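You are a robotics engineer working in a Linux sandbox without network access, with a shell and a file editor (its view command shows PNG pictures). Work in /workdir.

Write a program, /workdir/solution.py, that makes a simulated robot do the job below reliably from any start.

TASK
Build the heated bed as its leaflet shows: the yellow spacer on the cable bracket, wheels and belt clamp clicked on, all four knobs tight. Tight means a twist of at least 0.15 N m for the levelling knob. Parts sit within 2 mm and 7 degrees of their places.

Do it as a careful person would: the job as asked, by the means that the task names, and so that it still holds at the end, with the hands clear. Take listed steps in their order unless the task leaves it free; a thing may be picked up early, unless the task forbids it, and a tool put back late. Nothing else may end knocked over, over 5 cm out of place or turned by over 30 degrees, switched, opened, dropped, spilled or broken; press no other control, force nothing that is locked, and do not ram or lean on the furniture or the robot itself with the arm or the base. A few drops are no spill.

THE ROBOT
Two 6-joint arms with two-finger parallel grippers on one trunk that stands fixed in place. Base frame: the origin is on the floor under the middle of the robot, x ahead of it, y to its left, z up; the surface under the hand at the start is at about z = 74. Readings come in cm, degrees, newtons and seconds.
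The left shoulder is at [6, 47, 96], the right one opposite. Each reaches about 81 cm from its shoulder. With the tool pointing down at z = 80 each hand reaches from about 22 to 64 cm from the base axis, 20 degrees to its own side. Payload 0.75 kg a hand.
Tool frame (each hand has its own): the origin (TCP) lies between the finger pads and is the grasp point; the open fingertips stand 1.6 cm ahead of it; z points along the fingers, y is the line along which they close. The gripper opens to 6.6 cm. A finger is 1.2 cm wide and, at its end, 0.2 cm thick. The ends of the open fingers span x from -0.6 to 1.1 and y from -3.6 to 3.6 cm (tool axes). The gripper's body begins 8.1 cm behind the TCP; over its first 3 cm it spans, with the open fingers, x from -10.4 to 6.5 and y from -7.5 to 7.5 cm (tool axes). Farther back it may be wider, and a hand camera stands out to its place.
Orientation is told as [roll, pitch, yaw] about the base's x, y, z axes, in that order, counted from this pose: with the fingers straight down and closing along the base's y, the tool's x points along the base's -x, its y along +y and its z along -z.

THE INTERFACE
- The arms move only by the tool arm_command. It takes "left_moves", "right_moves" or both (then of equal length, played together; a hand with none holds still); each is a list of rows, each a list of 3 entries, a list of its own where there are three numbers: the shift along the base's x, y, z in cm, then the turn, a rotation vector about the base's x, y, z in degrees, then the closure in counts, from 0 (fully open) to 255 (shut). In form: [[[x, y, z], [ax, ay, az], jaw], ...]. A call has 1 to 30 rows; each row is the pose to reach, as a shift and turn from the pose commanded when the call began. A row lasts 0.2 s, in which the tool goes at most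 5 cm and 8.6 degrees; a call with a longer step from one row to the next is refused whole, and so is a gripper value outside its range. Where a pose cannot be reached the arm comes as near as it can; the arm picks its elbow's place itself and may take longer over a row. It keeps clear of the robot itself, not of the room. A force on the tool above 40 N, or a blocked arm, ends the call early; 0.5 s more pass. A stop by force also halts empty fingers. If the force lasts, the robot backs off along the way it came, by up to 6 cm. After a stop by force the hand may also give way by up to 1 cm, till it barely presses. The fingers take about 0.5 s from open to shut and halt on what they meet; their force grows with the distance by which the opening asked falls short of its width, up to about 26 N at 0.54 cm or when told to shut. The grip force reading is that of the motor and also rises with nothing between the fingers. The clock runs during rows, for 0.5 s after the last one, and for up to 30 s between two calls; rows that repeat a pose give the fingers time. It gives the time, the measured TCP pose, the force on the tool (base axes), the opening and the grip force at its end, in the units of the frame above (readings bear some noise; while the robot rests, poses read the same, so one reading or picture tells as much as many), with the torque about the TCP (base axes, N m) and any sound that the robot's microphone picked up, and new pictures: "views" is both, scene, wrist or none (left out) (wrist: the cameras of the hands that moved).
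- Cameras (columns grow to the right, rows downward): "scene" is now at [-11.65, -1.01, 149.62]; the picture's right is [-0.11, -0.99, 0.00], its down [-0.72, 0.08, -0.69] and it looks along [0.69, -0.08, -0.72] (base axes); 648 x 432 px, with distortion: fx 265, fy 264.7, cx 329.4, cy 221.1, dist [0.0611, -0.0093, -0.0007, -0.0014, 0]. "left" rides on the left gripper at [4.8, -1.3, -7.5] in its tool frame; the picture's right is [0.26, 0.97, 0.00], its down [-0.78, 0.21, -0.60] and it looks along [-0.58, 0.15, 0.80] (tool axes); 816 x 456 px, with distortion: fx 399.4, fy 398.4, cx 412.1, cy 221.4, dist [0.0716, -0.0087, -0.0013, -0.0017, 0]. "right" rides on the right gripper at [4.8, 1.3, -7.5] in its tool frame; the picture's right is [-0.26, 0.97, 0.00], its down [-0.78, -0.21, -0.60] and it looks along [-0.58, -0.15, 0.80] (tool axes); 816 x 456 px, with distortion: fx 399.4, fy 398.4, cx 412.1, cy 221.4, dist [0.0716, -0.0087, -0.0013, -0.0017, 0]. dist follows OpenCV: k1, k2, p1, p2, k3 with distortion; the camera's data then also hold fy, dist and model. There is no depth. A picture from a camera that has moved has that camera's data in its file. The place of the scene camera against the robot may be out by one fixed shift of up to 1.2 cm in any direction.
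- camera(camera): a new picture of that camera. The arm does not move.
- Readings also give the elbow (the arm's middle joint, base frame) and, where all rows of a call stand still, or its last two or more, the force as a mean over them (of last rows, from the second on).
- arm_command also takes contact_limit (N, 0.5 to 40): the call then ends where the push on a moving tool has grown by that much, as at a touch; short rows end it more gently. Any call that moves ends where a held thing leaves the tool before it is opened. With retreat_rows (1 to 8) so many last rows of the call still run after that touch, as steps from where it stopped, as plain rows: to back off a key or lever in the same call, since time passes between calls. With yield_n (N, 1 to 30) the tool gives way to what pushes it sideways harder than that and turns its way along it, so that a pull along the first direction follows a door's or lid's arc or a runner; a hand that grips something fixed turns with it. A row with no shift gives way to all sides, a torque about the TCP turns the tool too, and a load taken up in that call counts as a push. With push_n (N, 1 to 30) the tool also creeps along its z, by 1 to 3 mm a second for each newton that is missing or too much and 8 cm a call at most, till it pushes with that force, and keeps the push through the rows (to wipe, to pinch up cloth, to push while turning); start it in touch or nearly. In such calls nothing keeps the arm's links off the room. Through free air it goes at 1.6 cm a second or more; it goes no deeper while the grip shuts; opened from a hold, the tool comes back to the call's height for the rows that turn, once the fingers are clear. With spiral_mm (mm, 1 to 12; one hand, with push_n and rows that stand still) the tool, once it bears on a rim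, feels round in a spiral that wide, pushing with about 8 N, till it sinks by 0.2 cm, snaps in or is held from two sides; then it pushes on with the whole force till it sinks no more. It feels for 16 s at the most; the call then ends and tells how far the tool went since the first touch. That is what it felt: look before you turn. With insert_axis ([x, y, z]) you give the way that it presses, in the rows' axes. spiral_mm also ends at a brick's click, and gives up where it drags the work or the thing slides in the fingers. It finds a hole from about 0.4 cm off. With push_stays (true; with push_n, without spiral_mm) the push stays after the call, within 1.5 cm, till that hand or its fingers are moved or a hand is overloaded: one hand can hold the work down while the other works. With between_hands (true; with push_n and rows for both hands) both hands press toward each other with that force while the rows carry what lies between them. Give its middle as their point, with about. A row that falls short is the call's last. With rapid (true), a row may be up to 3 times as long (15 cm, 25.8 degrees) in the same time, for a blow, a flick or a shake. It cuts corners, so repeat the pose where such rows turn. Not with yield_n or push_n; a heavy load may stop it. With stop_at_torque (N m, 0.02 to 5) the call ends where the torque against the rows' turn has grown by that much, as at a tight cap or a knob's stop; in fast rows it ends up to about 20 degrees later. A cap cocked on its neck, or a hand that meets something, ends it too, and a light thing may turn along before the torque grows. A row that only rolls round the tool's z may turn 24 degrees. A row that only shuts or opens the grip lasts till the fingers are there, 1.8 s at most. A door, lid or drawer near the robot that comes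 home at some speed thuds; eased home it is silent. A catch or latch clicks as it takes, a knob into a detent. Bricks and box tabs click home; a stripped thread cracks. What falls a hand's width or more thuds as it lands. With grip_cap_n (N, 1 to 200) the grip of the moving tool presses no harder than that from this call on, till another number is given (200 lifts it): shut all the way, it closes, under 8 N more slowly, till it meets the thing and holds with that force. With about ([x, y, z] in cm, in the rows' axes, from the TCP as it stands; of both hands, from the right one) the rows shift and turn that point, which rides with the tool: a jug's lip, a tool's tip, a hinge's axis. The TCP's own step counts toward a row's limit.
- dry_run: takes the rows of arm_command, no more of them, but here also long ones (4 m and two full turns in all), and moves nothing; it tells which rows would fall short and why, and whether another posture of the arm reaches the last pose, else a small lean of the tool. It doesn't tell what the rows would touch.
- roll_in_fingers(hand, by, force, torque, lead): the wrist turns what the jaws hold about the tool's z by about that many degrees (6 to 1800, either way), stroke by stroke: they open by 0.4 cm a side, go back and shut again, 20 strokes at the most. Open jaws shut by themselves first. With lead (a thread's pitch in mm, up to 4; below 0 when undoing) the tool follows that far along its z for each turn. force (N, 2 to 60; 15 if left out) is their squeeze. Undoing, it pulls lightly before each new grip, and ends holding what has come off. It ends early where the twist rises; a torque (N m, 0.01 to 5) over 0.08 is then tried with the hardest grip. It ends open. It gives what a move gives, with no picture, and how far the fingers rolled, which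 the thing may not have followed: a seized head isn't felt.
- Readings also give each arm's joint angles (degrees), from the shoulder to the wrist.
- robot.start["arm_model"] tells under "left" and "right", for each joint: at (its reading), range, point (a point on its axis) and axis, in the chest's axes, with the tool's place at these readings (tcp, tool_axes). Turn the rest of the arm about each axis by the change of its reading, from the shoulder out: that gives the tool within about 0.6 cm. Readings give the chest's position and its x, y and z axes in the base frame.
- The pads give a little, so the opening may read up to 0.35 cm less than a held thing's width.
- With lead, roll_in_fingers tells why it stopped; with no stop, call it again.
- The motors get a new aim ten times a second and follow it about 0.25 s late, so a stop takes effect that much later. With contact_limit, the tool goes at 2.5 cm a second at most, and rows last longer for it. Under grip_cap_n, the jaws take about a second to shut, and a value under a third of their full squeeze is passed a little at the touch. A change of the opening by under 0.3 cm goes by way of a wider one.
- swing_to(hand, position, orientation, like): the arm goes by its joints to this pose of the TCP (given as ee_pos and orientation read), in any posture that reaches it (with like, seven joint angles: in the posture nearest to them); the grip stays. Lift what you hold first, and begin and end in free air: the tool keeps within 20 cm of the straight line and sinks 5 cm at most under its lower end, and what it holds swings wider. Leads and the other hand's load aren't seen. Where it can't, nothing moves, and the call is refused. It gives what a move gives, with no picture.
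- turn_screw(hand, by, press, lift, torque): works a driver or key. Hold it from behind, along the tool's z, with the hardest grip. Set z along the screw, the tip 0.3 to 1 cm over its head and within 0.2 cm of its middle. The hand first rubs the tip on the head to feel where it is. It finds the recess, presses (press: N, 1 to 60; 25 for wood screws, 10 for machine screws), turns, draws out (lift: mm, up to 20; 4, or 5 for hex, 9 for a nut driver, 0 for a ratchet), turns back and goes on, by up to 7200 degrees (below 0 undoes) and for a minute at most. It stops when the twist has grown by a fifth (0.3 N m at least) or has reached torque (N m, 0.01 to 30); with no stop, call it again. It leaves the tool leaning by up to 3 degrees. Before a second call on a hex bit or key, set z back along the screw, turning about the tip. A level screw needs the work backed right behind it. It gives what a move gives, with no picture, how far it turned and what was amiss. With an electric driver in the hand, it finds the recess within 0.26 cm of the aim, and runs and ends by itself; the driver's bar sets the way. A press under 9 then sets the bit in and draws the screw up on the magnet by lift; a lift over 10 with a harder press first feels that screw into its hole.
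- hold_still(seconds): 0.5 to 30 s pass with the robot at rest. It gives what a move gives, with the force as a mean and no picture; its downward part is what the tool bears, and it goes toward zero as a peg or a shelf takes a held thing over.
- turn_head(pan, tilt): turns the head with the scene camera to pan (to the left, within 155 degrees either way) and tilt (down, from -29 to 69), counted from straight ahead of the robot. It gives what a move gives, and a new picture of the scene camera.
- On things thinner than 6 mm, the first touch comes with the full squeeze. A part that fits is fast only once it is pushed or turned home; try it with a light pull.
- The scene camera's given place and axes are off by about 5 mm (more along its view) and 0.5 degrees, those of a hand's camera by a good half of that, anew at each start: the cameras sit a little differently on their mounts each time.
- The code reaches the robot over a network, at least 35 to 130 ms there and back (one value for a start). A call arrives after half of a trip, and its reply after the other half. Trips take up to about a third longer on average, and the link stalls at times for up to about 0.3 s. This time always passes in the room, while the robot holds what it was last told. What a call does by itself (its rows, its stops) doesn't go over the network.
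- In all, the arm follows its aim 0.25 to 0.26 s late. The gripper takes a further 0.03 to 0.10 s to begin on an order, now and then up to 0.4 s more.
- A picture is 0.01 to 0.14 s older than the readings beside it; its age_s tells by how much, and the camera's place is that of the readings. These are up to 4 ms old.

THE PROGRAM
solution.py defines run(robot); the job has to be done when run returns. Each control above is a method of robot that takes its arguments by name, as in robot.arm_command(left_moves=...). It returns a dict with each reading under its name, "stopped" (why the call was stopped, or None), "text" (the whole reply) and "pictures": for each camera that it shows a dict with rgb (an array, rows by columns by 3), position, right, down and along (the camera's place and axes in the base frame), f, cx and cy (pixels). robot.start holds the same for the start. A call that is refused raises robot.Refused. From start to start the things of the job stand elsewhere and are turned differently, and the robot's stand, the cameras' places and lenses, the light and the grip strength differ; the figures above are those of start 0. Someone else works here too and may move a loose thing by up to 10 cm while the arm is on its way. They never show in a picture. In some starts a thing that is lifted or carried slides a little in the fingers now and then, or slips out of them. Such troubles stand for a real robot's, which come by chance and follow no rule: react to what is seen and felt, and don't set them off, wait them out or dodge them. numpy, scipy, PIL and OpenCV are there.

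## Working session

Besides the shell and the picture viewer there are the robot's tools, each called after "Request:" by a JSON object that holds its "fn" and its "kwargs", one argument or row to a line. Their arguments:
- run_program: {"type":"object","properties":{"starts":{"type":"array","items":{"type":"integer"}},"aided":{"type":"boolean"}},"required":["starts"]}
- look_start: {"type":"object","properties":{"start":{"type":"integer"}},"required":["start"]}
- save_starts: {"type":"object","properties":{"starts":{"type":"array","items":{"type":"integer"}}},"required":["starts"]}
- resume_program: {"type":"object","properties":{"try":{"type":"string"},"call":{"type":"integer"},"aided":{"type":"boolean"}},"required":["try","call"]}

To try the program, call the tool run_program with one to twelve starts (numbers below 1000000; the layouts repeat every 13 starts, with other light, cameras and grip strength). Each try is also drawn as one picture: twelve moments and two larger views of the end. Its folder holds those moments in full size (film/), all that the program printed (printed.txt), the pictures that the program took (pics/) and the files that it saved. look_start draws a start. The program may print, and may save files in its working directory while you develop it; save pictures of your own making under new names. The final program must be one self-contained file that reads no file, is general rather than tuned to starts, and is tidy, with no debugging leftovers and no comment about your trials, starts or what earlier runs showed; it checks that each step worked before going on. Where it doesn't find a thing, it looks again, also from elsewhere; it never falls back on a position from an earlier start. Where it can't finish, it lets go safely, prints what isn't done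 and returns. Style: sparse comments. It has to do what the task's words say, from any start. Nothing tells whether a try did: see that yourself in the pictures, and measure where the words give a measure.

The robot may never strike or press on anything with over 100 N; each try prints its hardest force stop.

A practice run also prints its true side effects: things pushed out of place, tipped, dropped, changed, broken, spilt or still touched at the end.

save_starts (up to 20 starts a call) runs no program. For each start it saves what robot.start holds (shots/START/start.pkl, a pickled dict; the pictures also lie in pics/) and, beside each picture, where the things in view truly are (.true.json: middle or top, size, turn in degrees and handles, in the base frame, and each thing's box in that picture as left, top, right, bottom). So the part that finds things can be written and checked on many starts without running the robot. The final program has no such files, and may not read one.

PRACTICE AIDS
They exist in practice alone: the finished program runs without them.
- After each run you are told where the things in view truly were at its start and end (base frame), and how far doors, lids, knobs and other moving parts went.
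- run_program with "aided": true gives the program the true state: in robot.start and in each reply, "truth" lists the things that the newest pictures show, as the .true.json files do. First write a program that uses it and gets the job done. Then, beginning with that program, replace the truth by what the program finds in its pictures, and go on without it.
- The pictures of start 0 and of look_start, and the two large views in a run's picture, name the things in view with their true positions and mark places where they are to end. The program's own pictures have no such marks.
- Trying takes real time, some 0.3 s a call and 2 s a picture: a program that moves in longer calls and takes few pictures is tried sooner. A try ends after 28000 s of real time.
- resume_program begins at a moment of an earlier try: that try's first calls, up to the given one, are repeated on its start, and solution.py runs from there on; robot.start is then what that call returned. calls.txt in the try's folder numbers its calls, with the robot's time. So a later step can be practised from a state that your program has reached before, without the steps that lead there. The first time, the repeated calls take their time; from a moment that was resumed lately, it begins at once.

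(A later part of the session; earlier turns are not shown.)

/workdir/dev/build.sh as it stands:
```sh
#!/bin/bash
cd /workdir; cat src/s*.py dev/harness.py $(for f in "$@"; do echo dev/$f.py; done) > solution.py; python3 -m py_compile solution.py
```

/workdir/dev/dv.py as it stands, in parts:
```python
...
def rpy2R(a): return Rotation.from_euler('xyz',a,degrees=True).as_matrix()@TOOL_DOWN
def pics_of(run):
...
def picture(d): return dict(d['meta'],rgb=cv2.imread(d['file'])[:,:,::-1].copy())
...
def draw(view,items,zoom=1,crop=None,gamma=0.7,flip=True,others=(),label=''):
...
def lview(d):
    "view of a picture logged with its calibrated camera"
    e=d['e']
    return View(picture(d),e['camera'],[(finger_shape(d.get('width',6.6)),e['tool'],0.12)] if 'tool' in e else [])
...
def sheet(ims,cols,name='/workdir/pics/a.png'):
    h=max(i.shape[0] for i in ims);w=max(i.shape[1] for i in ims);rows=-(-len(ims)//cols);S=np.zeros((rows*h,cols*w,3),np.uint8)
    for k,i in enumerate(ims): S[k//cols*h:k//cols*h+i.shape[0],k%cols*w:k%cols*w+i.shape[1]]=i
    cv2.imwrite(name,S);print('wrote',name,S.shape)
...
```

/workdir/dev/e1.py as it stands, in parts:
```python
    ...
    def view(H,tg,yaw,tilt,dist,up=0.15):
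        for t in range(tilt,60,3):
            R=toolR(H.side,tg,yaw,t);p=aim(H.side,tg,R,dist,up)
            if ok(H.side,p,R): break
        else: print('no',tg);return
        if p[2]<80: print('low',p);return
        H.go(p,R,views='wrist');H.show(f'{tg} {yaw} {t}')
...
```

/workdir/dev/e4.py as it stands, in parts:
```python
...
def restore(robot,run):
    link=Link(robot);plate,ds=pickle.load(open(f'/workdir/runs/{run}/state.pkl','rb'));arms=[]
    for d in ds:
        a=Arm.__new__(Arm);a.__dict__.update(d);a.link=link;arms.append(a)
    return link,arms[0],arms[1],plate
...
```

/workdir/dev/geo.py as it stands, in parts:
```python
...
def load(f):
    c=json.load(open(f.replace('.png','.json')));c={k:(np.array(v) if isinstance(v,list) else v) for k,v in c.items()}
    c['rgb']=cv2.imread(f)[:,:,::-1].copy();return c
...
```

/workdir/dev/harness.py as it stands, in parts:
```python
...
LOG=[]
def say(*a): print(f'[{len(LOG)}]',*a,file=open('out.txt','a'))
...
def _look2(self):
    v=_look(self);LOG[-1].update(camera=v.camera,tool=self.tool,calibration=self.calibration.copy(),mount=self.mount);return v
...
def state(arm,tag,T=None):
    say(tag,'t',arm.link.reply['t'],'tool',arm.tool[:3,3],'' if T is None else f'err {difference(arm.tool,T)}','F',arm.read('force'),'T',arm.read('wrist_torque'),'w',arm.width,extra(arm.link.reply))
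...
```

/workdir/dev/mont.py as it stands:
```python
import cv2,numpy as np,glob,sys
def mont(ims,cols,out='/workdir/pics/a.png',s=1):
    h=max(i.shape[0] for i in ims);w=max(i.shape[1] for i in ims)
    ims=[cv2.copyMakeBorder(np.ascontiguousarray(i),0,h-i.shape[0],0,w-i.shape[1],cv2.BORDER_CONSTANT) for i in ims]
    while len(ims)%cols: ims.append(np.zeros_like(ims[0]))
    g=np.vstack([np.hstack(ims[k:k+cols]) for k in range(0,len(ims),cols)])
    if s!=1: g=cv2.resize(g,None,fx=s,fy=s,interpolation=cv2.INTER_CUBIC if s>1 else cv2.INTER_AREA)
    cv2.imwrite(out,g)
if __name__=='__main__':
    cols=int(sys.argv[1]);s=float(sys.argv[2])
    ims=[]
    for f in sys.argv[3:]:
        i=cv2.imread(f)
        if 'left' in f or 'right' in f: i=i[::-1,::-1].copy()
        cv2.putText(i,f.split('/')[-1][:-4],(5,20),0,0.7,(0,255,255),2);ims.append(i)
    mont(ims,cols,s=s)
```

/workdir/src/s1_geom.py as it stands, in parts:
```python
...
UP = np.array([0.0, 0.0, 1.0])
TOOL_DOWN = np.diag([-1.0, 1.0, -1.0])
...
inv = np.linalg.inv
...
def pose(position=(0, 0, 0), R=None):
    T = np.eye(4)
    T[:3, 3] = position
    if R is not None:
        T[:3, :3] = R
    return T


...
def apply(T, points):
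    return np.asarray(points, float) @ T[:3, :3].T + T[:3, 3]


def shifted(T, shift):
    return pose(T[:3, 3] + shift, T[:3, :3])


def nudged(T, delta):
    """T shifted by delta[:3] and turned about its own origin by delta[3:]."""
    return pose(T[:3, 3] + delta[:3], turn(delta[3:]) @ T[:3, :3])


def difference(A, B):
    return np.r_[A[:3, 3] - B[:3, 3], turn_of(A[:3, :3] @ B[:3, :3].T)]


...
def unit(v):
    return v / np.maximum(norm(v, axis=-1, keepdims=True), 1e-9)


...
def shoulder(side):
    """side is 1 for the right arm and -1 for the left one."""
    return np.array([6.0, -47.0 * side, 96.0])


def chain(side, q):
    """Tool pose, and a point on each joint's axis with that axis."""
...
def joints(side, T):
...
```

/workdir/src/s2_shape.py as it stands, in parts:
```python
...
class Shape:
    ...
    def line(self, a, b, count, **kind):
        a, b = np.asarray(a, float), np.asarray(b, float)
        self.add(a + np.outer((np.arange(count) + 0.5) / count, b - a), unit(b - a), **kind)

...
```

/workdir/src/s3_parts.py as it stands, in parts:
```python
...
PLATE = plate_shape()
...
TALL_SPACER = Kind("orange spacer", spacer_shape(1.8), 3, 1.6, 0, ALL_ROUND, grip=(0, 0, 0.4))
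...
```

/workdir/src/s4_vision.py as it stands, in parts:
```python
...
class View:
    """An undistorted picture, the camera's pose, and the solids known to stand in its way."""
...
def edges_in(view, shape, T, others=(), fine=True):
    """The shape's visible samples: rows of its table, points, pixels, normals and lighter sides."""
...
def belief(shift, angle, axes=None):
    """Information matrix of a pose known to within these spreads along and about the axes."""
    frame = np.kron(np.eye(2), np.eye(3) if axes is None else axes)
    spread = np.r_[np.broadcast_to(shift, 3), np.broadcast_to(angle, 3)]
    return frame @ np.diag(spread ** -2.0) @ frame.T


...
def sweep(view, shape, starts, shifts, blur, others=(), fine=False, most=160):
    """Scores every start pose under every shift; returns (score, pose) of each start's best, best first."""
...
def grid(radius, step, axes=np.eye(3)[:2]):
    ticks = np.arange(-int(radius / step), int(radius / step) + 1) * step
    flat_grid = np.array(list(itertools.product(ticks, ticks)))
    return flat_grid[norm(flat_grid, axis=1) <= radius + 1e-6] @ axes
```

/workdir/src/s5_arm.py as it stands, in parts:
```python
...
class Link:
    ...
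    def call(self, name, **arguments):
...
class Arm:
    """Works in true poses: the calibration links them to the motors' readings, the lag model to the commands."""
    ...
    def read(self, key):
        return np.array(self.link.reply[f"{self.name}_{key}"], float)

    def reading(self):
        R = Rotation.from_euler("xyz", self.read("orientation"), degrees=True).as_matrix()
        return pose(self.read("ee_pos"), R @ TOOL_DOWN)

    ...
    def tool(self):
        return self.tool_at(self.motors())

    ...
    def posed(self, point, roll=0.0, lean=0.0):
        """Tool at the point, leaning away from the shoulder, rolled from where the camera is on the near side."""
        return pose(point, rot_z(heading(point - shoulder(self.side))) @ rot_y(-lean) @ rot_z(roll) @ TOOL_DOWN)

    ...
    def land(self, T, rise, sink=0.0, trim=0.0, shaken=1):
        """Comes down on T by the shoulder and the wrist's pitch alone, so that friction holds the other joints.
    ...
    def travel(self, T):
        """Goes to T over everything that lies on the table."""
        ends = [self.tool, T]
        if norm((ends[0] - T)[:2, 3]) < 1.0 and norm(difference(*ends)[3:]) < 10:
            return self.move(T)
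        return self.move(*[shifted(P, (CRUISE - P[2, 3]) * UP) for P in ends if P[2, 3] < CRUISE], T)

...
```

```bash
cd /workdir && cut -c1-160 runs/011*/out.txt
```

```text
[0] the bracket left 10.267529801776185 [51.57 16.25 74.  ] [34.74 62.44 44.52 -2.73 70.78 42.53]
[2]   track bracket [ 0.01 -0.06  0.05  0.13  0.44  0.17] 0.81 90
[3]    land [-0.02 -0.12 -0.01  0.01 -0.    0.01] 0.6 [ 0.   -0.01  0.    0.    0.16  0.  ]
[4]   gripped 2.11 tips [-0.04 -0.12 -0.02]
[7]   load [ 0.05 -0.02 -0.01 -0.19 -0.2   0.3 ] 0.72 90
[7]   bed [ 0.03  0.12 -0.   -0.    0.    0.04] 0.98 9
[8]    land [-0.13 -0.08 -0.01  0.26  0.2   0.24] 1.9 [ 0.   -0.01  0.   -0.38 -0.1   0.  ]
[9]    land [ 0.01 -0.04 -0.02  0.29 -0.2   0.04] 0.5 [ 0.   -0.01  0.    0.    0.09  0.  ]
[10]   load [ 0.   -0.   -0.01  0.04  0.1  -0.06] 0.75 90
[10]   bed [ 0.04 -0.05 -0.01 -0.02  0.02 -0.15] 0.92 15
[10]    land [ 0.   -0.04 -0.01  0.24 -0.1   0.1 ] 0.6 [ 0.   -0.01  0.    0.    0.08  0.  ]
[11]   peck [-0.02 -0.02  2.28  0.23  0.    0.09] [-2.3  2.1  3. ]
[12]   slid [ 0.01 -0.11  0.01  0.03 -0.1   0.05] [-1.2  1.3  6.5]
[16]   bed [-0.03 -0.11  0.02  0.12  0.05  0.07] 0.87 29
[16]   track bracket [-0.01 -0.13 -0.01  0.3   0.36  0.2 ] 0.85 52
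[16]  seat the bracket [ 0.13 -0.   -0.01 -0.36  0.3   0.2 ]
[16] CHECK 52 the bracket t 99.4
[16] the yellow spacer left 29.839325383801388 [57.85  9.25 74.  ] [  37.4    64.96   40.63   -4.91   61.92 -155.75]
[19]   track yellow spacer [ 0.15 -0.    0.21 -0.36  0.62  0.  ] 0.86 53
[20]    land [-0.05  0.08 -0.24 -0.29  0.15  0.12] 1.7 [ 0.   -0.21  0.    0.   -0.01  0.  ]
[21]    land [-0.24  0.21 -0.33  0.08  0.46  0.29] 2.8 [ 0.   -0.25  0.    0.   -0.61  0.  ]
[22]    land [ 0.   -0.03  0.11 -0.52 -0.3   0.09] 0.8 [ 0.    0.1   0.    0.   -0.02  0.  ]
[23]   gripped 1.48 tips [ 0.13 -0.12  0.16]
[27]   load [-0.02 -0.05  0.06 -0.95 -0.47 -0.15] 0.84 44
[27]   bed [-0.02 -0.05  0.    0.26 -0.2   0.14] 0.56 188
[28]    land [-0.05 -0.03 -0.14  0.33 -0.14 -0.1 ] 0.9 [ 0.   -0.14  0.   -0.12  0.08  0.  ]
[29]   load [-0.    0.   -0.   -0.05 -0.17 -0.01] 0.83 45
[29]   bed [-0.   -0.01 -0.01  0.27 -0.21 -0.01] 0.54 157
[29]    land [-0.04 -0.02 -0.13  0.19 -0.26 -0.1 ] 0.8 [ 0.   -0.14  0.    0.    0.07  0.  ]
[30]   peck [-0.1   0.04  3.06  0.48 -0.17  0.07] [-13.1  13.2  16.8]
[31]    land [ 0.01 -0.12  0.06 -0.18 -0.61  0.07] 1.6 [ 0.    0.09  0.   -0.21  0.19  0.  ]
[32]    land [-0.2   0.13 -0.2   0.6   0.02  0.1 ] 3.1 [ 0.   -0.27  0.   -0.11 -0.39  0.  ]
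[33]    land [ 0.14 -0.08  0.1   0.03 -0.93 -0.05] 2.1 [0.   0.14 0.   0.1  0.29 0.  ]
[34]    land [-0.01 -0.11  0.03  0.03 -0.58  0.04] 1.4 [ 0.    0.06  0.   -0.21  0.14  0.  ]
[35]    land [-0.19  0.2  -0.17  0.78 -0.08  0.04] 3.6 [ 0.   -0.25  0.    0.   -0.52  0.  ]
[36]   load [-0.01  0.    0.01  0.07 -0.02  0.01] 0.85 40
[36]   bed [ 0.06 -0.04 -0.01  0.27 -0.26 -0.05] 0.54 157
[36]    land [-0.25  0.25 -0.19  0.74  0.02  0.1 ] 4.6 [ 0.   -0.29  0.    0.   -0.7   0.  ]
[37]    land [-0.17  0.1  -0.21  0.41 -0.2   0.09] 2.6 [ 0.   -0.26  0.   -0.1  -0.28  0.  ]
[38]    land [ 0.09 -0.04  0.11 -0.05 -0.96 -0.03] 1.5 [0.   0.14 0.   0.1  0.15 0.  ]
[39]    land [ 0.18 -0.09  0.2  -0.24 -1.2  -0.06] 2.8 [0.   0.25 0.   0.17 0.32 0.  ]
[40]    land [-0.27  0.17 -0.33  0.56  0.13  0.06] 4.2 [ 0.   -0.42  0.   -0.15 -0.46  0.  ]
[41]   peck [-0.16 -0.01  3.06  0.11 -0.28  0.02] [-10.1  10.4  13.5]
[42]    land [-0.18  0.01 -0.08  0.06 -0.2   0.05] 2.3 [ 0.   -0.11  0.   -0.31 -0.27  0.  ]
[43]    land [ 0.03  0.04 -0.05  0.07 -0.77 -0.1 ] 0.8 [ 0.   -0.05  0.    0.12  0.04  0.  ]
[44]   load [ 0.    0.   -0.   -0.01  0.05 -0.  ] 0.85 40
[44]   bed [ 0.    0.01  0.02  0.24 -0.25 -0.07] 0.54 156
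[44]    land [ 0.01  0.04 -0.07  0.14 -0.77 -0.03] 0.8 [ 0.   -0.08  0.    0.11  0.03  0.  ]
[45]   peck [ 0.03  0.02  2.01  0.3  -0.65 -0.04] [-2.8  4.2  2.1]
[46]   slid [ 0.04  0.04  0.03  0.18 -0.28 -0.24] [-11.9  10.2   7.8]
[50]   bed [ 0.01 -0.02 -0.01  0.16 -0.2  -0.14] 0.57 239
[50]   track yellow spacer [ 0.02  0.05  0.11 -0.15 -0.49 -0.  ] 0.92 54
[50]  seat the yellow spacer [ -0.09  -0.01   0.21   0.55  -0.71 120.14]
[50] CHECK 86 the yellow spacer t 165.8
[50] orange spacer 1 right 6.963741438878379 [ 47.95 -18.65  74.  ] [35.32 46.63 76.28 -2.37 57.8   0.61]
[53]   track orange spacer [-0.05 -0.23 -0.03 -0.15 -0.54  0.  ] 0.91 56
[54]    land [-0.05  0.05 -0.1  -0.11  0.15  0.02] 0.7 [ 0.   -0.11  0.    0.    0.07  0.  ]
[55]   gripped 1.43 tips [-0.1   0.05 -0.17]
[58]   load [ 0.02 -0.07  0.15 -0.08  2.65 -0.  ] 0.7 54
[58]   bed [-0.08 -0.13 -0.05  0.1   0.02  0.19] 0.48 162
[59]    land [ 0.02 -0.03 -0.05 -0.16 -0.04 -0.17] 0.4 [ 0.   -0.05  0.    0.    0.01  0.  ]
[60]   load [ 0.   -0.   -0.03  0.8  -1.05 -0.01] 0.67 53
[60]   bed [ 0.    0.01 -0.05  0.09  0.01 -0.03] 0.52 131
[60]    land [ 0.02 -0.04 -0.01  0.02 -1.34 -0.17] 1.1 [-0.34  1.06 -2.15  1.05  2.   -0.79]
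[61]    land [-0.16 -0.23 -0.34 -0.47  0.17  0.12] 3.8 [ 0.   -0.34  0.    0.   -0.44  0.  ]
[62]    land [ 0.09  0.07  0.2   0.42 -0.62 -0.01] 1.7 [0.   0.2  0.   0.   0.14 0.  ]
[63]    land [-0.02 -0.06 -0.09 -0.03 -0.22  0.  ] 0.9 [ 0.   -0.09  0.    0.   -0.08  0.  ]
[64]   peck [ 0.2   0.23  3.24  0.49 -0.69 -0.13] [-1.  -2.1 11.2]
[65]    land [-0.09 -0.11 -0.17 -0.11 -0.15 -0.1 ] 1.9 [ 0.   -0.17  0.    0.   -0.22  0.  ]
[66]    land [ 0.02  0.14  0.16  0.48 -0.54 -0.21] 2.0 [ 0.    0.16  0.   -0.22  0.18  0.  ]
[67]    land [ 0.01 -0.07 -0.05 -0.09 -0.43 -0.1 ] 0.9 [ 0.   -0.05  0.    0.15 -0.07  0.  ]
[68]   load [ 0.01 -0.01 -0.06  0.93 -1.37 -0.  ] 0.72 54
[68]   bed [ 0.02 -0.   -0.04  0.1   0.02  0.  ] 0.49 132
[68]    land [-0.01 -0.08 -0.    0.2  -2.07 -0.14] 1.7 [-0.49  1.99 -3.96  1.46  3.52 -0.98]
[69]    land [-0.07 -0.05  0.02 -0.08 -0.33  0.28] 1.1 [ 0.    0.02  0.    0.   -0.23  0.  ]
[70]    land [ 0.01  0.12  0.18  0.37 -0.73  0.26] 1.7 [ 0.    0.18  0.   -0.18  0.11  0.  ]
[71]    land [-0.1  -0.04 -0.15 -0.16 -0.27  0.28] 1.4 [ 0.   -0.15  0.   -0.11 -0.12  0.  ]
[72]    land [-0.08 -0.04 -0.12 -0.15 -0.41  0.28] 1.3 [ 0.   -0.12  0.    0.   -0.12  0.  ]
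[73]   peck [ 0.1   0.13  3.21  0.3  -0.81  0.24] [-7.9 -9.1  9.9]
[74]    land [ 0.17  0.16  0.24  0.39 -1.01  0.26] 3.2 [0.   0.24 0.   0.   0.44 0.  ]
[75]    land [-0.   -0.01 -0.    0.01 -0.68  0.27] 0.5 [ 0.    0.    0.    0.   -0.01  0.  ]
[76]   load [ 0.    0.   -0.01  0.04 -0.19 -0.  ] 0.73 54
[76]   bed [-0.16 -0.17 -0.03  0.13  0.04 -0.77] 0.5 134
[76]    land [ 0.27  0.27  0.01  0.08 -0.87  1.03] 4.8 [0.   0.01 0.   0.   1.   0.  ]
[77]    land [-0.18 -0.2  -0.31 -1.11  0.34  1.09] 3.6 [ 0.   -0.32  0.    0.   -0.44  0.  ]
[78]    land [ 0.11  0.09  0.01 -0.44 -0.4   1.07] 1.8 [0.   0.01 0.   0.   0.36 0.  ]
[79]    land [ 0.03  0.05  0.05 -0.51 -0.33  1.07] 0.8 [0.   0.05 0.   0.   0.1  0.  ]
[80]   peck [ 0.12  0.2   3.31 -0.3  -0.39  1.05] [-9.2 -9.9  9.2]
```

```bash
cd /workdir && cat >> dev/harness.py <<'E'
_fit=fit;_VIEWS={}
def fit(view,shape,T,prior,mean=None,spans=(6,3,2,2),others=()):
    f=_fit(view,shape,T,prior,mean,spans,others)
    if hasattr(view,'n'): LOG[view.n].setdefault('fits',[]).append((f.T,f.match,f.count)+tuple(a.astype(np.float32) for a in edges_in(view,shape,f.T,others)[2:4]))
    return f
def _look3(self):
    v=_look2(self);v.n=len(LOG)-1;return v
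Arm.look=_look3
E
cat >> dev/dv.py <<'E'
def shown(d,zoom=1,box=None,gamma=.7,last=4):
    "a logged picture with the fits that were made in it"
    v=View(picture(d));im=(255*v.rgb[:,:,::-1]**gamma).astype(np.uint8);x0=y0=0
    if box: x0,y0,w,h=box;x0,y0=816-x0-w,456-y0-h;im=im[y0:y0+h,x0:x0+w]
    im=cv2.resize(im,None,fx=zoom,fy=zoom,interpolation=cv2.INTER_CUBIC if zoom>1 else cv2.INTER_AREA);F=d['e'].get('fits',[])[-last:]
    for f,col in zip(F,itertools.cycle([(0,255,0),(255,0,255),(0,255,255),(255,255,0)])):
        for p,n in zip(f[3],f[4]):
            q=(p-[x0,y0]+.5)*zoom-.5;t=n[::-1]*[1,-1]*1.5
            cv2.line(im,tuple(np.rint((q-t)*16).astype(int)),tuple(np.rint((q+t)*16).astype(int)),col,1,cv2.LINE_AA,4)
    if d['cam']!='scene': im=im[::-1,::-1].copy()
    cv2.putText(im,f"{d['i']+1} {d['cam'][0]} "+' '.join(f'{f[1]:.2f}/{f[2]}' for f in F),(3,14),0,0.45,(0,255,255),1,cv2.LINE_AA);return im
E
cat > dev/show.py <<'E'
"show.py run cols zoom [x,y,w,h] n n n   (n = number printed by say just after the look)"
from dv import *
a=sys.argv[1:];P={d['i']+1:d for d in pics_of(a[0])};box=None
if ',' in a[3]: box=tuple(map(int,a.pop(3).split(',')))
sheet([shown(P[min(P,key=lambda k:abs(k-int(n)))],float(a[2]),box) for n in a[3:]],int(a[1]))
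E
cd dev; python3 - <<'E'
from dv import *
P={d['i']+1:d for d in pics_of('011')};ims=[];S=TALL_SPACER.shape
plate=pickle.load(open('/workdir/runs/009_start0/state.pkl','rb'))[0]
for i in (58,60,68,76):
    d=P[i];v=lview(d);tool=d['e']['tool'];v.screens=[(s,T,-.03) for s,T,m in v.screens]
    T=tool@pose((.3,0,1.9),TOOL_DOWN);ax=tool[:3,:3]
    T=sweep(v,S,[T],grid(.5,.04,ax.T[:2]),1.5)[0][1]
    f=fit(v,S,T,belief([.3,.3,.3],[5,5,3],ax),spans=(4,3,2,2));H=inv(tool)@f.T
    g=fit(v,PLATE,plate,belief([.3,.3,.1],[.25,.25,1]),spans=(8,6,4,3,2,2),others=[(S,f.T,.1)])
    print(i,H[:3,3],np.degrees(H[:2,2]),round(f.match,2),f.count,'rel',apply(inv(g.T),f.T[:3,3]),difference(g.T,plate))
    ims.append(draw(v,[(S,f.T),(PLATE,g.T)],2.6,(300,30,230,230)))
sheet(ims,2)
E
```

```text
58 [ 0.309 -0.071  1.988] [-2.404 -0.07 ] 0.71 53 rel [8.363 8.36  5.775] [-0.032 -0.241 -0.038  0.078  0.042  0.049]
60 [ 0.328 -0.079  1.894] [0.016 1.259] 0.69 53 rel [8.55  8.506 4.046] [-0.031 -0.232 -0.053  0.063  0.021  0.043]
68 [ 0.329 -0.083  1.885] [0.279 1.521] 0.73 55 rel [8.575 8.48  4.005] [-0.011 -0.235 -0.041  0.079  0.029  0.04 ]
76 [ 0.333 -0.083  1.877] [0.29  1.537] 0.74 55 rel [8.693 8.769 4.001] [-0.166  0.073 -0.044  0.009 -0.019 -0.753]
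wrote /workdir/pics/a.png (1196, 1196, 3)
```

View /workdir/pics/a.png

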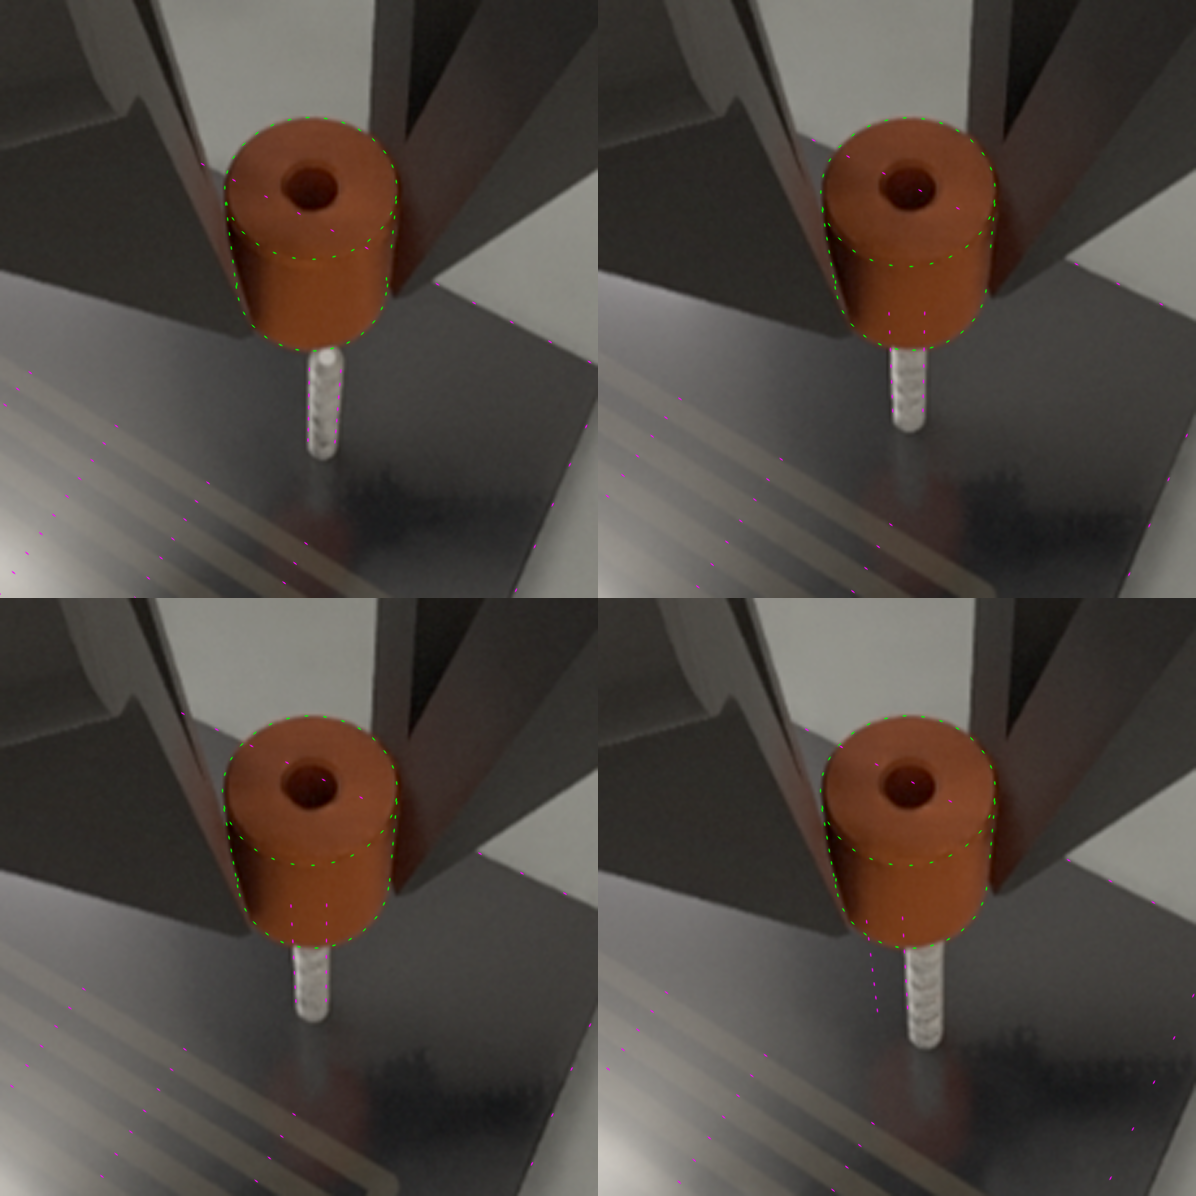

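```bash
cd /workdir/dev && cat > an8.py <<'E'
from dv import *
np.set_printoptions(precision=2)
def trace(run,name,aim,lo,hi):
    side=1 if name=='right' else -1
    for i,e in enumerate(pickle.load(open(glob.glob(f'/workdir/runs/{run}*')[0]+'/log.pkl','rb'))):
        m=e['kw'].get(name+'_moves')
        if e['name']!='arm_command' or not m: continue
        r=e['r'];aim=nudged(aim,np.r_[m[-1][0],m[-1][1]]);q=joints(side,pose(r[name+'_ee_pos'],rpy2R(r[name+'_orientation'])))
        if lo<=i+1<=hi: print(i+1,len(m),'q',q,'q-cmd',q-joints(side,aim))
ds=pickle.load(open('/workdir/runs/009_start0/state.pkl','rb'))[1]
trace('011','left',ds[0]['aim'],20,22);trace('011','left',ds[0]['aim'],28,45);trace('011','right',ds[1]['aim'],59,80)
E
python3 an8.py
```

```text
20 11 q [  37.17   65.03   40.54   -4.52   61.87 -155.97] q-cmd [-0.3   0.35  1.38  0.32 -0.72 -0.26]
21 8 q [  37.24   64.87   40.95   -4.7    62.12 -155.69] q-cmd [-0.23  0.35  1.79  0.14 -0.46  0.02]
22 8 q [  37.25   64.44   41.13   -4.67   61.37 -155.82] q-cmd [-0.22  0.11  1.97  0.17 -0.76 -0.11]
28 10 q [ 42.89  58.44  46.    -4.29  92.95 -13.  ] q-cmd [ 0.03  0.66  0.51 -0.32 -0.28  0.  ]
30 9 q [ 42.93  58.7   45.98  -4.38  93.   -12.76] q-cmd [ 0.07 -0.37  0.49 -0.41  1.06  0.24]
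31 7 q [ 42.91  58.01  46.38  -4.21  92.5  -12.8 ] q-cmd [ 0.04  0.23  0.89 -0.24 -0.73  0.21]
32 10 q [ 42.92  58.45  46.24  -4.33  93.21 -12.78] q-cmd [ 0.05  0.6   0.75 -0.21 -0.16  0.23]
33 10 q [ 42.94  58.05  46.23  -4.59  92.53 -12.79] q-cmd [ 0.07  0.4   0.74 -0.39 -0.54  0.21]
34 10 q [ 42.96  58.17  46.17  -4.34  92.73 -12.76] q-cmd [ 0.09  0.41  0.69 -0.21 -0.56  0.25]
35 10 q [ 42.93  58.35  46.39  -4.54  93.21 -12.77] q-cmd [ 0.07  0.56  0.9  -0.26 -0.19  0.24]
37 7 q [ 42.95  58.41  46.22  -4.45  92.92 -12.75] q-cmd [ 0.08  0.84  0.73 -0.17  0.05  0.25]
38 10 q [ 42.96  57.96  46.33  -4.66  92.4  -12.78] q-cmd [ 0.09  0.58  0.85 -0.31 -0.26  0.23]
39 10 q [ 42.94  57.8   46.41  -4.7   92.17 -12.79] q-cmd [ 0.08  0.32  0.92 -0.42 -0.61  0.21]
40 10 q [ 42.93  58.55  46.25  -4.36  93.09 -12.85] q-cmd [ 0.07  0.88  0.76 -0.2   0.08  0.16]
41 9 q [ 42.98  58.42  46.4   -4.31  92.46 -12.8 ] q-cmd [ 0.11 -0.54  0.91 -0.15  0.74  0.2 ]
42 7 q [ 42.94  58.14  46.44  -4.22  92.72 -12.85] q-cmd [ 0.08  0.47  0.95 -0.07 -0.29  0.16]
43 10 q [ 42.94  58.03  46.54  -4.64  92.33 -12.87] q-cmd [ 0.07  0.45  1.05 -0.26 -0.48  0.14]
45 9 q [ 42.96  59.47  46.33  -4.68  91.3  -12.76] q-cmd [ 0.09  0.59  0.85 -0.29 -0.23  0.25]
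59 10 q [49.14 56.34 48.76 -2.69 73.28  0.01] q-cmd [-0.12  0.69  0.49 -0.26  0.03  0.1 ]
61 10 q [48.85 57.41 47.28 -1.86 75.07 -0.78] q-cmd [-0.16  0.97  0.63 -0.23  0.32 -0.09]
62 7 q [48.85 56.78 47.48 -1.84 74.31 -0.65] q-cmd [-0.15  0.59  0.83 -0.21 -0.12  0.03]
63 7 q [48.84 57.19 47.24 -1.85 74.74 -0.67] q-cmd [-0.16  0.85  0.59 -0.22  0.22  0.01]
64 9 q [48.88 57.77 46.81 -1.85 73.89 -0.51] q-cmd [-0.12  0.15  0.16 -0.22  0.65  0.17]
65 7 q [48.87 57.13 47.52 -1.85 74.63 -0.54] q-cmd [-0.13  0.79  0.86 -0.23  0.1   0.14]
66 7 q [48.92 56.84 47.44 -1.74 74.3  -0.41] q-cmd [-0.09  0.63  0.79 -0.12 -0.06  0.27]
67 10 q [48.9  57.09 47.36 -2.06 74.63 -0.46] q-cmd [-0.11  0.76  0.71 -0.27  0.13  0.22]
69 10 q [48.55 58.71 44.11 -0.94 77.66 -1.45] q-cmd [-0.09  0.9   0.43 -0.26  0.51 -0.03]
70 7 q [48.6  58.42 44.37 -0.92 77.09 -1.4 ] q-cmd [-0.05  0.59  0.69 -0.24  0.11  0.02]
71 10 q [48.58 58.94 43.99 -0.94 77.65 -1.42] q-cmd [-0.06  0.98  0.31 -0.13  0.6  -0.01]
72 10 q [48.6  58.82 44.17 -1.04 77.49 -1.37] q-cmd [-0.04  0.97  0.49 -0.14  0.52  0.04]
73 9 q [48.58 59.16 44.21 -1.03 76.5  -1.38] q-cmd [-0.06  0.03  0.53 -0.13  0.82  0.04]
74 7 q [48.58 58.59 43.91 -1.12 77.17 -1.37] q-cmd [-0.06  0.74  0.23 -0.22  0.2   0.05]
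75 7 q [48.6  58.6  44.36 -1.13 77.21 -1.35] q-cmd [-0.04  0.57  0.68 -0.24 -0.08  0.07]
77 7 q [48.59 58.86 44.51 -1.07 78.51 -1.39] q-cmd [-0.05  0.81  0.83 -0.18  0.47  0.02]
78 7 q [48.6  58.68 44.2  -1.15 77.98 -1.36] q-cmd [-0.04  0.88  0.52 -0.26  0.27  0.06]
79 7 q [48.64 58.49 44.51 -1.15 77.97 -1.32] q-cmd [-0.    0.68  0.83 -0.26 -0.01  0.09]
80 9 q [48.64 59.16 44.05 -1.05 77.57 -1.34] q-cmd [-0.    0.06  0.37 -0.15  0.88  0.08]
```

```bash
cd /workdir/dev && python3 - <<'E'
from dv import *
np.set_printoptions(precision=2)
def trace(run,name,aim,lo,hi):
    side=1 if name=='right' else -1
    for i,e in enumerate(pickle.load(open(glob.glob(f'/workdir/runs/{run}*')[0]+'/log.pkl','rb'))):
        m=e['kw'].get(name+'_moves')
        if e['name']!='arm_command' or not m: continue
        r=e['r'];aim=nudged(aim,np.r_[m[-1][0],m[-1][1]]);q=joints(side,pose(r[name+'_ee_pos'],rpy2R(r[name+'_orientation'])))
        a=np.array(r[name+'_joint angles'])
        if lo<=i+1<=hi: print(i+1,len(m),r['t'],a,'ik',q[[1,2,4]],'cmd',joints(side,aim)[[1,2,4]],r[name+'_elbow'],r[name+'_force'])
ds=pickle.load(open('/workdir/runs/009_start0/state.pkl','rb'))[1]
trace('011','left',ds[0]['aim'],31,43)
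E
```

```text
31 7 130.9 [ 42.9  58.1   0.   46.2  -4.2  92.7 -12.8] ik [58.01 46.38 92.5 ] cmd [57.78 45.49 93.23] [26.99, 27.5, 106.81] [2.2, -1.8, 1.2]
32 10 133.5 [ 42.9  58.5   0.   46.2  -4.4  93.2 -12.8] ik [58.45 46.24 93.21] cmd [57.85 45.49 93.37] [27.0, 27.51, 106.59] [-4.3, 5.7, 1.8]
33 10 136.1 [ 42.9  58.1   0.   46.1  -4.6  92.7 -12.8] ik [58.05 46.23 92.53] cmd [57.65 45.49 93.07] [26.9, 27.52, 106.81] [0.1, 0.5, 2.6]
34 10 138.6 [ 42.9  58.2   0.   46.2  -4.3  92.8 -12.8] ik [58.17 46.17 92.73] cmd [57.75 45.49 93.29] [27.0, 27.49, 106.82] [-0.9, 0.8, 1.9]
35 10 141.2 [ 42.9  58.4   0.   46.2  -4.6  93.4 -12.9] ik [58.35 46.39 93.21] cmd [57.8  45.49 93.4 ] [26.98, 27.5, 106.62] [-5.7, 4.7, 1.6]
37 7 143.4 [ 42.9  58.4   0.   46.2  -4.4  93.  -12.9] ik [58.41 46.22 92.92] cmd [57.57 45.49 92.87] [26.98, 27.5, 106.62] [-8.8, 7.7, 1.4]
38 10 145.9 [ 42.9  58.    0.   46.3  -4.7  92.5 -12.9] ik [57.96 46.33 92.4 ] cmd [57.38 45.49 92.66] [26.9, 27.5, 106.88] [-3.1, 3.9, 2.4]
39 10 148.5 [ 42.9  57.9   0.   46.3  -4.7  92.2 -12.9] ik [57.8  46.41 92.17] cmd [57.48 45.49 92.77] [26.9, 27.5, 106.88] [1.0, -0.6, 2.7]
40 10 151.1 [ 43.   58.4   0.   46.4  -4.4  93.  -12.9] ik [58.55 46.25 93.09] cmd [57.67 45.49 93.01] [26.99, 27.48, 106.61] [-9.1, 9.8, 1.5]
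41 9 153.4 [ 42.9  58.4   0.   46.4  -4.3  92.5 -12.9] ik [58.42 46.4  92.46] cmd [58.96 45.49 91.72] [26.99, 27.48, 106.61] [-10.1, 10.4, 13.5]
42 7 155.4 [ 42.9  58.2   0.   46.4  -4.3  92.8 -12.9] ik [58.14 46.44 92.72] cmd [57.67 45.49 93.01] [27.0, 27.51, 106.8] [-4.9, 5.5, 1.2]
43 10 158.0 [ 42.9  58.1   0.   46.4  -4.6  92.5 -12.9] ik [58.03 46.54 92.33] cmd [57.59 45.49 92.81] [27.0, 27.51, 106.8] [-4.0, 4.2, 1.7]
```

```bash
cd /workdir/dev && python3 - <<'E'
from dv import *
np.set_printoptions(precision=2)
ds=pickle.load(open('/workdir/runs/009_start0/state.pkl','rb'))[1]
LOG=pickle.load(open(glob.glob('/workdir/runs/011*')[0]+'/log.pkl','rb'))
for name,aim0,lo,hi in (('left',ds[0]['aim'],28,43),('right',ds[1]['aim'],59,79)):
  side=1 if name=='right' else -1
  for dec in (6,1):
    aim=aim0;rows=[]
    for i,e in enumerate(LOG):
        m=e['kw'].get(name+'_moves')
        if e['name']!='arm_command' or not m: continue
        r=e['r'];aim=nudged(aim,np.round(np.r_[m[-1][0],m[-1][1]],dec));a=np.array(r[name+'_joint angles'])[[0,1,3,4,5,6]]
        T,p,ax=chain(side,a);tau=(np.cross(ax,T[:3,3]-p)/100)@r[name+'_force']+ax@r[name+'_wrist_torque']
        if lo<=i+1<=hi and len(m)!=9: rows.append(np.r_[i+1,a-joints(side,aim),tau])
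    rows=np.array(rows);print(name,dec,rows[:,1:7].std(0))
    if dec==6: print(rows)
E
```

```text
left 6 [0.03 0.14 0.1  0.09 0.21 0.08]
[[28.    0.03  0.62  0.61 -0.33 -0.33 -0.1   0.27 -0.44  0.3   0.07  0.61 -0.1 ]
 [31.    0.03  0.32  0.71 -0.23 -0.53  0.2  -0.01 -0.99 -0.96 -0.05 -0.4  -0.05]
 [32.    0.03  0.65  0.71 -0.28 -0.17  0.2  -0.78  0.23  1.5  -0.28  1.49  0.04]
 [33.    0.03  0.45  0.61 -0.4  -0.37  0.2  -0.22 -1.23 -0.46 -0.17  0.28 -0.  ]
 [34.    0.03  0.45  0.71 -0.17 -0.49  0.2  -0.01 -0.71 -0.03 -0.11  0.43  0.03]
 [35.    0.03  0.6   0.71 -0.32  0.    0.1   0.15  0.43  1.67  0.01  1.58 -0.02]
 [37.    0.03  0.83  0.71 -0.12  0.13  0.1  -0.01  1.2   2.85  0.04  2.38  0.02]
 [38.    0.03  0.62  0.81 -0.34 -0.16  0.1  -0.45 -0.37  0.85 -0.21  1.18 -0.02]
 [39.    0.03  0.42  0.81 -0.42 -0.57  0.1  -0.1  -1.51 -0.86 -0.18  0.01  0.01]
 [40.    0.13  0.73  0.91 -0.25 -0.01  0.1  -0.66  1.4   3.26 -0.21  2.67 -0.03]
 [42.    0.03  0.53  0.91 -0.15 -0.21  0.1  -0.43  0.62  1.76 -0.13  1.55 -0.05]
 [43.    0.03  0.51  0.91 -0.22 -0.31  0.1  -0.28  0.1   1.21 -0.16  1.27  0.02]]
left 1 [0.04 0.15 0.37 0.1  0.28 0.09]
right 6 [0.05 0.12 0.15 0.07 0.19 0.08]
[[59.   -0.06  0.75  0.33 -0.27  0.15  0.09 -0.46 -0.74  0.07 -0.23  0.48 -0.08]
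 [61.   -0.2   0.96  0.65 -0.17  0.35 -0.12 -0.22  1.2   2.92 -0.02  2.43 -0.05]
 [62.   -0.2   0.71  0.65 -0.17  0.08 -0.02 -0.02 -0.54  0.47 -0.01  0.81 -0.07]
 [63.   -0.1   0.97  0.45 -0.17  0.37 -0.02 -0.35  0.88  2.18 -0.12  1.84 -0.05]
 [65.   -0.1   0.87  0.75 -0.27  0.17  0.08 -0.18  0.68  2.19  0.01  1.85 -0.03]
 [66.   -0.1   0.69  0.65 -0.07  0.14  0.18  0.19 -0.21  0.71 -0.02  0.88 -0.05]
 [67.   -0.1   0.87  0.45 -0.21  0.3   0.18 -0.18 -0.32  1.11 -0.16  1.36 -0.1 ]
 [69.   -0.04  0.89  0.32 -0.22  0.55 -0.08  0.06  0.54  1.98 -0.05  1.88 -0.05]
 [70.   -0.04  0.67  0.52 -0.22  0.23 -0.08 -0.14 -0.61  0.26 -0.09  0.66 -0.05]
 [71.   -0.04  0.94  0.42 -0.09  0.55  0.02  0.09 -0.19  1.4  -0.06  1.66 -0.08]
 [72.   -0.04  0.95  0.62 -0.11  0.44  0.02 -0.45  0.81  2.32 -0.1   2.1  -0.04]
 [74.   -0.04  0.75  0.12 -0.31  0.34  0.02 -0.58 -1.65 -1.09 -0.24 -0.21 -0.05]
 [75.   -0.04  0.67  0.52 -0.21  0.01  0.02 -0.03 -1.58 -0.94 -0.04 -0.11 -0.05]
 [77.   -0.04  1.06  0.42 -0.21  0.76  0.02 -0.41  1.44  3.17 -0.15  2.69 -0.03]
 [78.   -0.04  0.9   0.42 -0.31  0.39  0.02  0.26 -0.    1.39  0.05  1.55 -0.03]
 [79.   -0.04  0.79  0.62 -0.21  0.12  0.02 -0.04  0.41  1.5  -0.07  1.42 -0.02]]
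right 1 [0.09 0.26 0.46 0.07 0.32 0.09]
```

```bash
cd /workdir && cat > dev/e9.py <<'E'
def main(robot):
    link,L,R,plate=restore(robot,'009_start0');R.load=None
    def show(tag):
        a=R.read('joint angles')[[0,1,3,4,5,6]];u=unit((R.tool[:3,3]-shoulder(1))*[1,1,0]);F=R.read('force')
        say(tag,'e',(a-joints(1,R.aim))[[1,2,4]],'Fr %.1f Fz %.1f'%(F@u,F[2]),'r %.2f z %.2f'%(R.tool[:3,3]@u,R.tool[2,3]))
    def raw(*shifts):
        link.call('arm_command',right_moves=[[list(map(float,s)),[0,0,0],0] for s in shifts]);R.aim=shifted(R.aim,shifts[-1])
    for p in ([45,-4,82.],[36,-14,82.]):
        T=R.posed(np.array(p));u=unit((T[:3,3]-shoulder(1))*[1,1,0]);R.travel(T);R.land(T,1.5);show('land')
        for k in range(3): raw(0*u);show('zero')
        for k in range(7): raw(.02*u);show('radial .02')
        for k in range(5): raw(1.5*UP,1.5*UP,UP,.5*UP,0*u,0*u);show('cart stroke')
        for k in range(5): R.land(T,1.5,shaken=0);show('joint stroke')
E
dev/build.sh e4 h2 e9
```

```text
(no output)
```

Request:
{"fn": "resume_program", "kwargs": {
  "try": "009_start0",
  "call": 36
}}

```text
start 0: the program ran to its end; ended at 138 s after 44 calls; force stops 0; side effects: none; picture: runs/012_start0/film.png
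truly, at the start (base frame, cm): heated bed plate middle [36.0, 4.5, 75.8], turned -91.0 degrees; cable bracket middle [53.1, 14.9, 74.7], turned -87.0 degrees; short bed spacer middle [57.4, 9.3, 74.7], turned -109.0 degrees; tall bed spacer middle [60.5, -21.3, 74.9], turned -31.0 degrees; tall bed spacer middle [52.4, 4.3, 74.9], turned 23.0 degrees; tall bed spacer middle [47.5, -18.6, 74.9], turned -135.0 degrees; bed carriage middle [44.9, 32.7, 76.2], turned -95.0 degrees; rail wheel middle [43.4, -12.3, 74.5], turned -124.0 degrees; rail wheel middle [34.3, -12.8, 74.5], turned 86.0 degrees; rail wheel middle [49.9, -24.7, 74.5], turned -108.0 degrees; rail wheel middle [43.2, -26.3, 74.5], turned -156.0 degrees; belt clamp middle [54.5, -28.5, 74.7], turned -38.0 degrees; levelling knob middle [26.0, -23.7, 74.7], turned -173.0 degrees; levelling knob middle [24.5, -33.2, 74.7], turned 155.0 degrees; levelling knob middle [60.3, -7.2, 74.7], turned 77.0 degrees; levelling knob middle [37.8, -37.1, 74.7], turned -100.0 degrees
truly, at the end (base frame, cm): heated bed plate middle [36.0, 4.5, 75.8], turned -91.0 degrees; cable bracket middle [53.1, 14.9, 74.7], turned -87.0 degrees; short bed spacer middle [57.4, 9.3, 74.7], turned -109.0 degrees; tall bed spacer middle [60.5, -21.3, 74.9], turned -31.0 degrees; tall bed spacer middle [52.4, 4.3, 74.9], turned 23.0 degrees; bed carriage middle [44.9, 32.7, 76.2], turned -95.0 degrees; rail wheel middle [43.4, -12.3, 74.5], turned -124.0 degrees; rail wheel middle [34.3, -12.8, 74.5], turned 86.0 degrees; rail wheel middle [49.9, -24.7, 74.5], turned -108.0 degrees; rail wheel middle [43.2, -26.3, 74.5], turned -156.0 degrees; belt clamp middle [54.5, -28.5, 74.7], turned -38.0 degrees; levelling knob middle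 [26.0, -23.7, 74.7], turned -173.0 degrees; levelling knob middle [24.5, -33.2, 74.7], turned 155.0 degrees; levelling knob middle [60.3, -7.2, 74.7], turned 77.0 degrees; levelling knob middle [37.8, -37.1, 74.7], turned -100.0 degrees; green lead middle [32.4, 49.0, 74.3]
```

```bash
cd /workdir && cut -c1-160 runs/012*/out.txt
```

```text
[2] land e [0.64 0.73 0.11] Fr -4.3 Fz 2.2 r 27.14 z 81.85
[3] zero e [0.64 0.73 0.11] Fr -6.1 Fz 1.9 r 27.13 z 81.83
[4] zero e [0.64 0.73 0.11] Fr -4.3 Fz 0.9 r 27.14 z 81.82
[5] zero e [0.64 0.73 0.11] Fr -5.8 Fz 2.2 r 27.12 z 81.81
[6] radial .02 e [0.56 0.87 0.04] Fr -4.0 Fz 2.1 r 27.12 z 81.80
[7] radial .02 e [ 0.49  1.02 -0.03] Fr -4.1 Fz 1.7 r 27.08 z 81.81
[8] radial .02 e [0.71 0.97 0.1 ] Fr -14.0 Fz 1.2 r 27.07 z 81.61
[9] radial .02 e [0.74 1.01 0.03] Fr -13.7 Fz 0.3 r 27.07 z 81.61
[10] radial .02 e [ 0.67  1.16 -0.04] Fr -12.3 Fz 0.4 r 27.07 z 81.61
[11] radial .02 e [ 0.59  1.31 -0.12] Fr -12.3 Fz 0.9 r 27.07 z 81.61
[12] radial .02 e [ 0.51  1.46 -0.19] Fr -12.0 Fz 0.4 r 27.08 z 81.61
[13] cart stroke e [ 0.51  0.76 -0.09] Fr -2.9 Fz 1.9 r 27.31 z 81.91
[14] cart stroke e [0.61 0.66 0.01] Fr 2.1 Fz 1.7 r 27.32 z 81.95
[15] cart stroke e [0.81 0.16 0.31] Fr 1.8 Fz 2.7 r 27.38 z 82.02
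[16] cart stroke e [0.81 0.66 0.11] Fr 4.0 Fz 2.0 r 27.25 z 81.76
[17] cart stroke e [0.81 0.56 0.01] Fr 1.2 Fz 1.2 r 27.28 z 81.80
[18] joint stroke e [ 0.34  1.03 -0.29] Fr 0.7 Fz 2.0 r 27.18 z 82.03
[19] joint stroke e [ 0.44  1.03 -0.29] Fr -1.9 Fz 2.0 r 27.11 z 81.92
[20] joint stroke e [0.64 0.93 0.11] Fr -6.7 Fz 1.1 r 26.96 z 81.77
[21] joint stroke e [0.84 0.23 0.41] Fr -3.7 Fz 1.5 r 27.08 z 81.93
[22] joint stroke e [0.84 0.63 0.41] Fr -8.4 Fz 1.1 r 26.95 z 81.72
[24] land e [0.61 0.29 0.4 ] Fr -1.7 Fz 2.4 r 13.79 z 81.90
[25] zero e [0.61 0.29 0.4 ] Fr -1.9 Fz 2.6 r 13.78 z 81.89
[26] zero e [0.61 0.29 0.3 ] Fr -1.4 Fz 1.3 r 13.77 z 81.88
[27] zero e [0.61 0.29 0.3 ] Fr -1.4 Fz 2.5 r 13.77 z 81.87
[28] radial .02 e [0.58 0.35 0.28] Fr -0.6 Fz 2.5 r 13.75 z 81.86
[29] radial .02 e [0.55 0.5  0.25] Fr -1.6 Fz 1.6 r 13.74 z 81.85
[30] radial .02 e [0.52 0.56 0.23] Fr -0.5 Fz 2.2 r 13.73 z 81.84
[31] radial .02 e [0.69 0.62 0.2 ] Fr -2.9 Fz 2.9 r 13.71 z 81.68
[32] radial .02 e [0.65 0.57 0.18] Fr -4.5 Fz 1.6 r 13.71 z 81.68
[33] radial .02 e [0.62 0.63 0.15] Fr -4.8 Fz 1.6 r 13.71 z 81.68
[34] radial .02 e [0.69 0.68 0.13] Fr -4.4 Fz 1.0 r 13.71 z 81.68
[35] cart stroke e [0.59 0.28 0.23] Fr 0.4 Fz 2.1 r 13.93 z 81.93
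[36] cart stroke e [0.59 0.28 0.33] Fr -1.0 Fz 1.2 r 13.91 z 81.90
[37] cart stroke e [0.59 0.28 0.33] Fr -0.0 Fz 1.4 r 13.91 z 81.92
[38] cart stroke e [0.49 0.28 0.33] Fr 0.2 Fz 2.2 r 13.93 z 81.96
[39] cart stroke e [0.49 0.28 0.33] Fr 0.4 Fz 1.9 r 13.92 z 81.97
[40] joint stroke e [0.61 0.59 0.1 ] Fr -2.4 Fz 2.2 r 13.61 z 81.76
[41] joint stroke e [0.51 0.59 0.1 ] Fr -2.0 Fz 1.9 r 13.63 z 81.85
[42] joint stroke e [0.61 0.59 0.1 ] Fr -3.2 Fz 1.9 r 13.58 z 81.74
[43] joint stroke e [0.61 0.59 0.4 ] Fr -2.8 Fz 1.8 r 13.46 z 81.76
[44] joint stroke e [0.51 0.59 0.  ] Fr -2.2 Fz 2.0 r 13.62 z 81.84
```

```bash
cd /workdir && cat > dev/e9.py <<'E'
def main(robot):
    link,L,R,plate=restore(robot,'009_start0');R.load=None;rng=np.random.default_rng(1)
    def raw(*shifts):
        link.call('arm_command',right_moves=[[list(map(float,s)),[0,0,0],0] for s in shifts]);R.aim=shifted(R.aim,shifts[-1])
    for p in ([45,-4,81.],[41,-9,81.]):
        T=R.posed(np.array(p));u=unit((T[:3,3]-shoulder(1))*[1,1,0]);w=np.cross(UP,u);R.travel(T);R.land(T,1.5)
        for prof in ([1.5,1.5,1,.5],[2.5,2.5,1.7,.85],[2.5,2.5,1.25],[3,3,1.5],[3,3],[3,3,3,2,1],[2.5,2.5,2.5,1.5,.5],[2.5,2.5,2.5,2,1.5,1,.5],[4,4,4,2.6,1.3]):
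            E=[]
            for k in range(8):
                d=rng.normal(size=3)*[.05,.05,.1];raw(*[d+h*UP for h in prof+[0,0]]);e=R.reading()[:3,3]-R.aim[:3,3];E.append([e@u,e@w,e[2]])
            say(prof,'mean',np.mean(E,0),'std mm',10*np.std(E,0))
E
dev/build.sh e4 h2 e9
```

```text
(no output)
```

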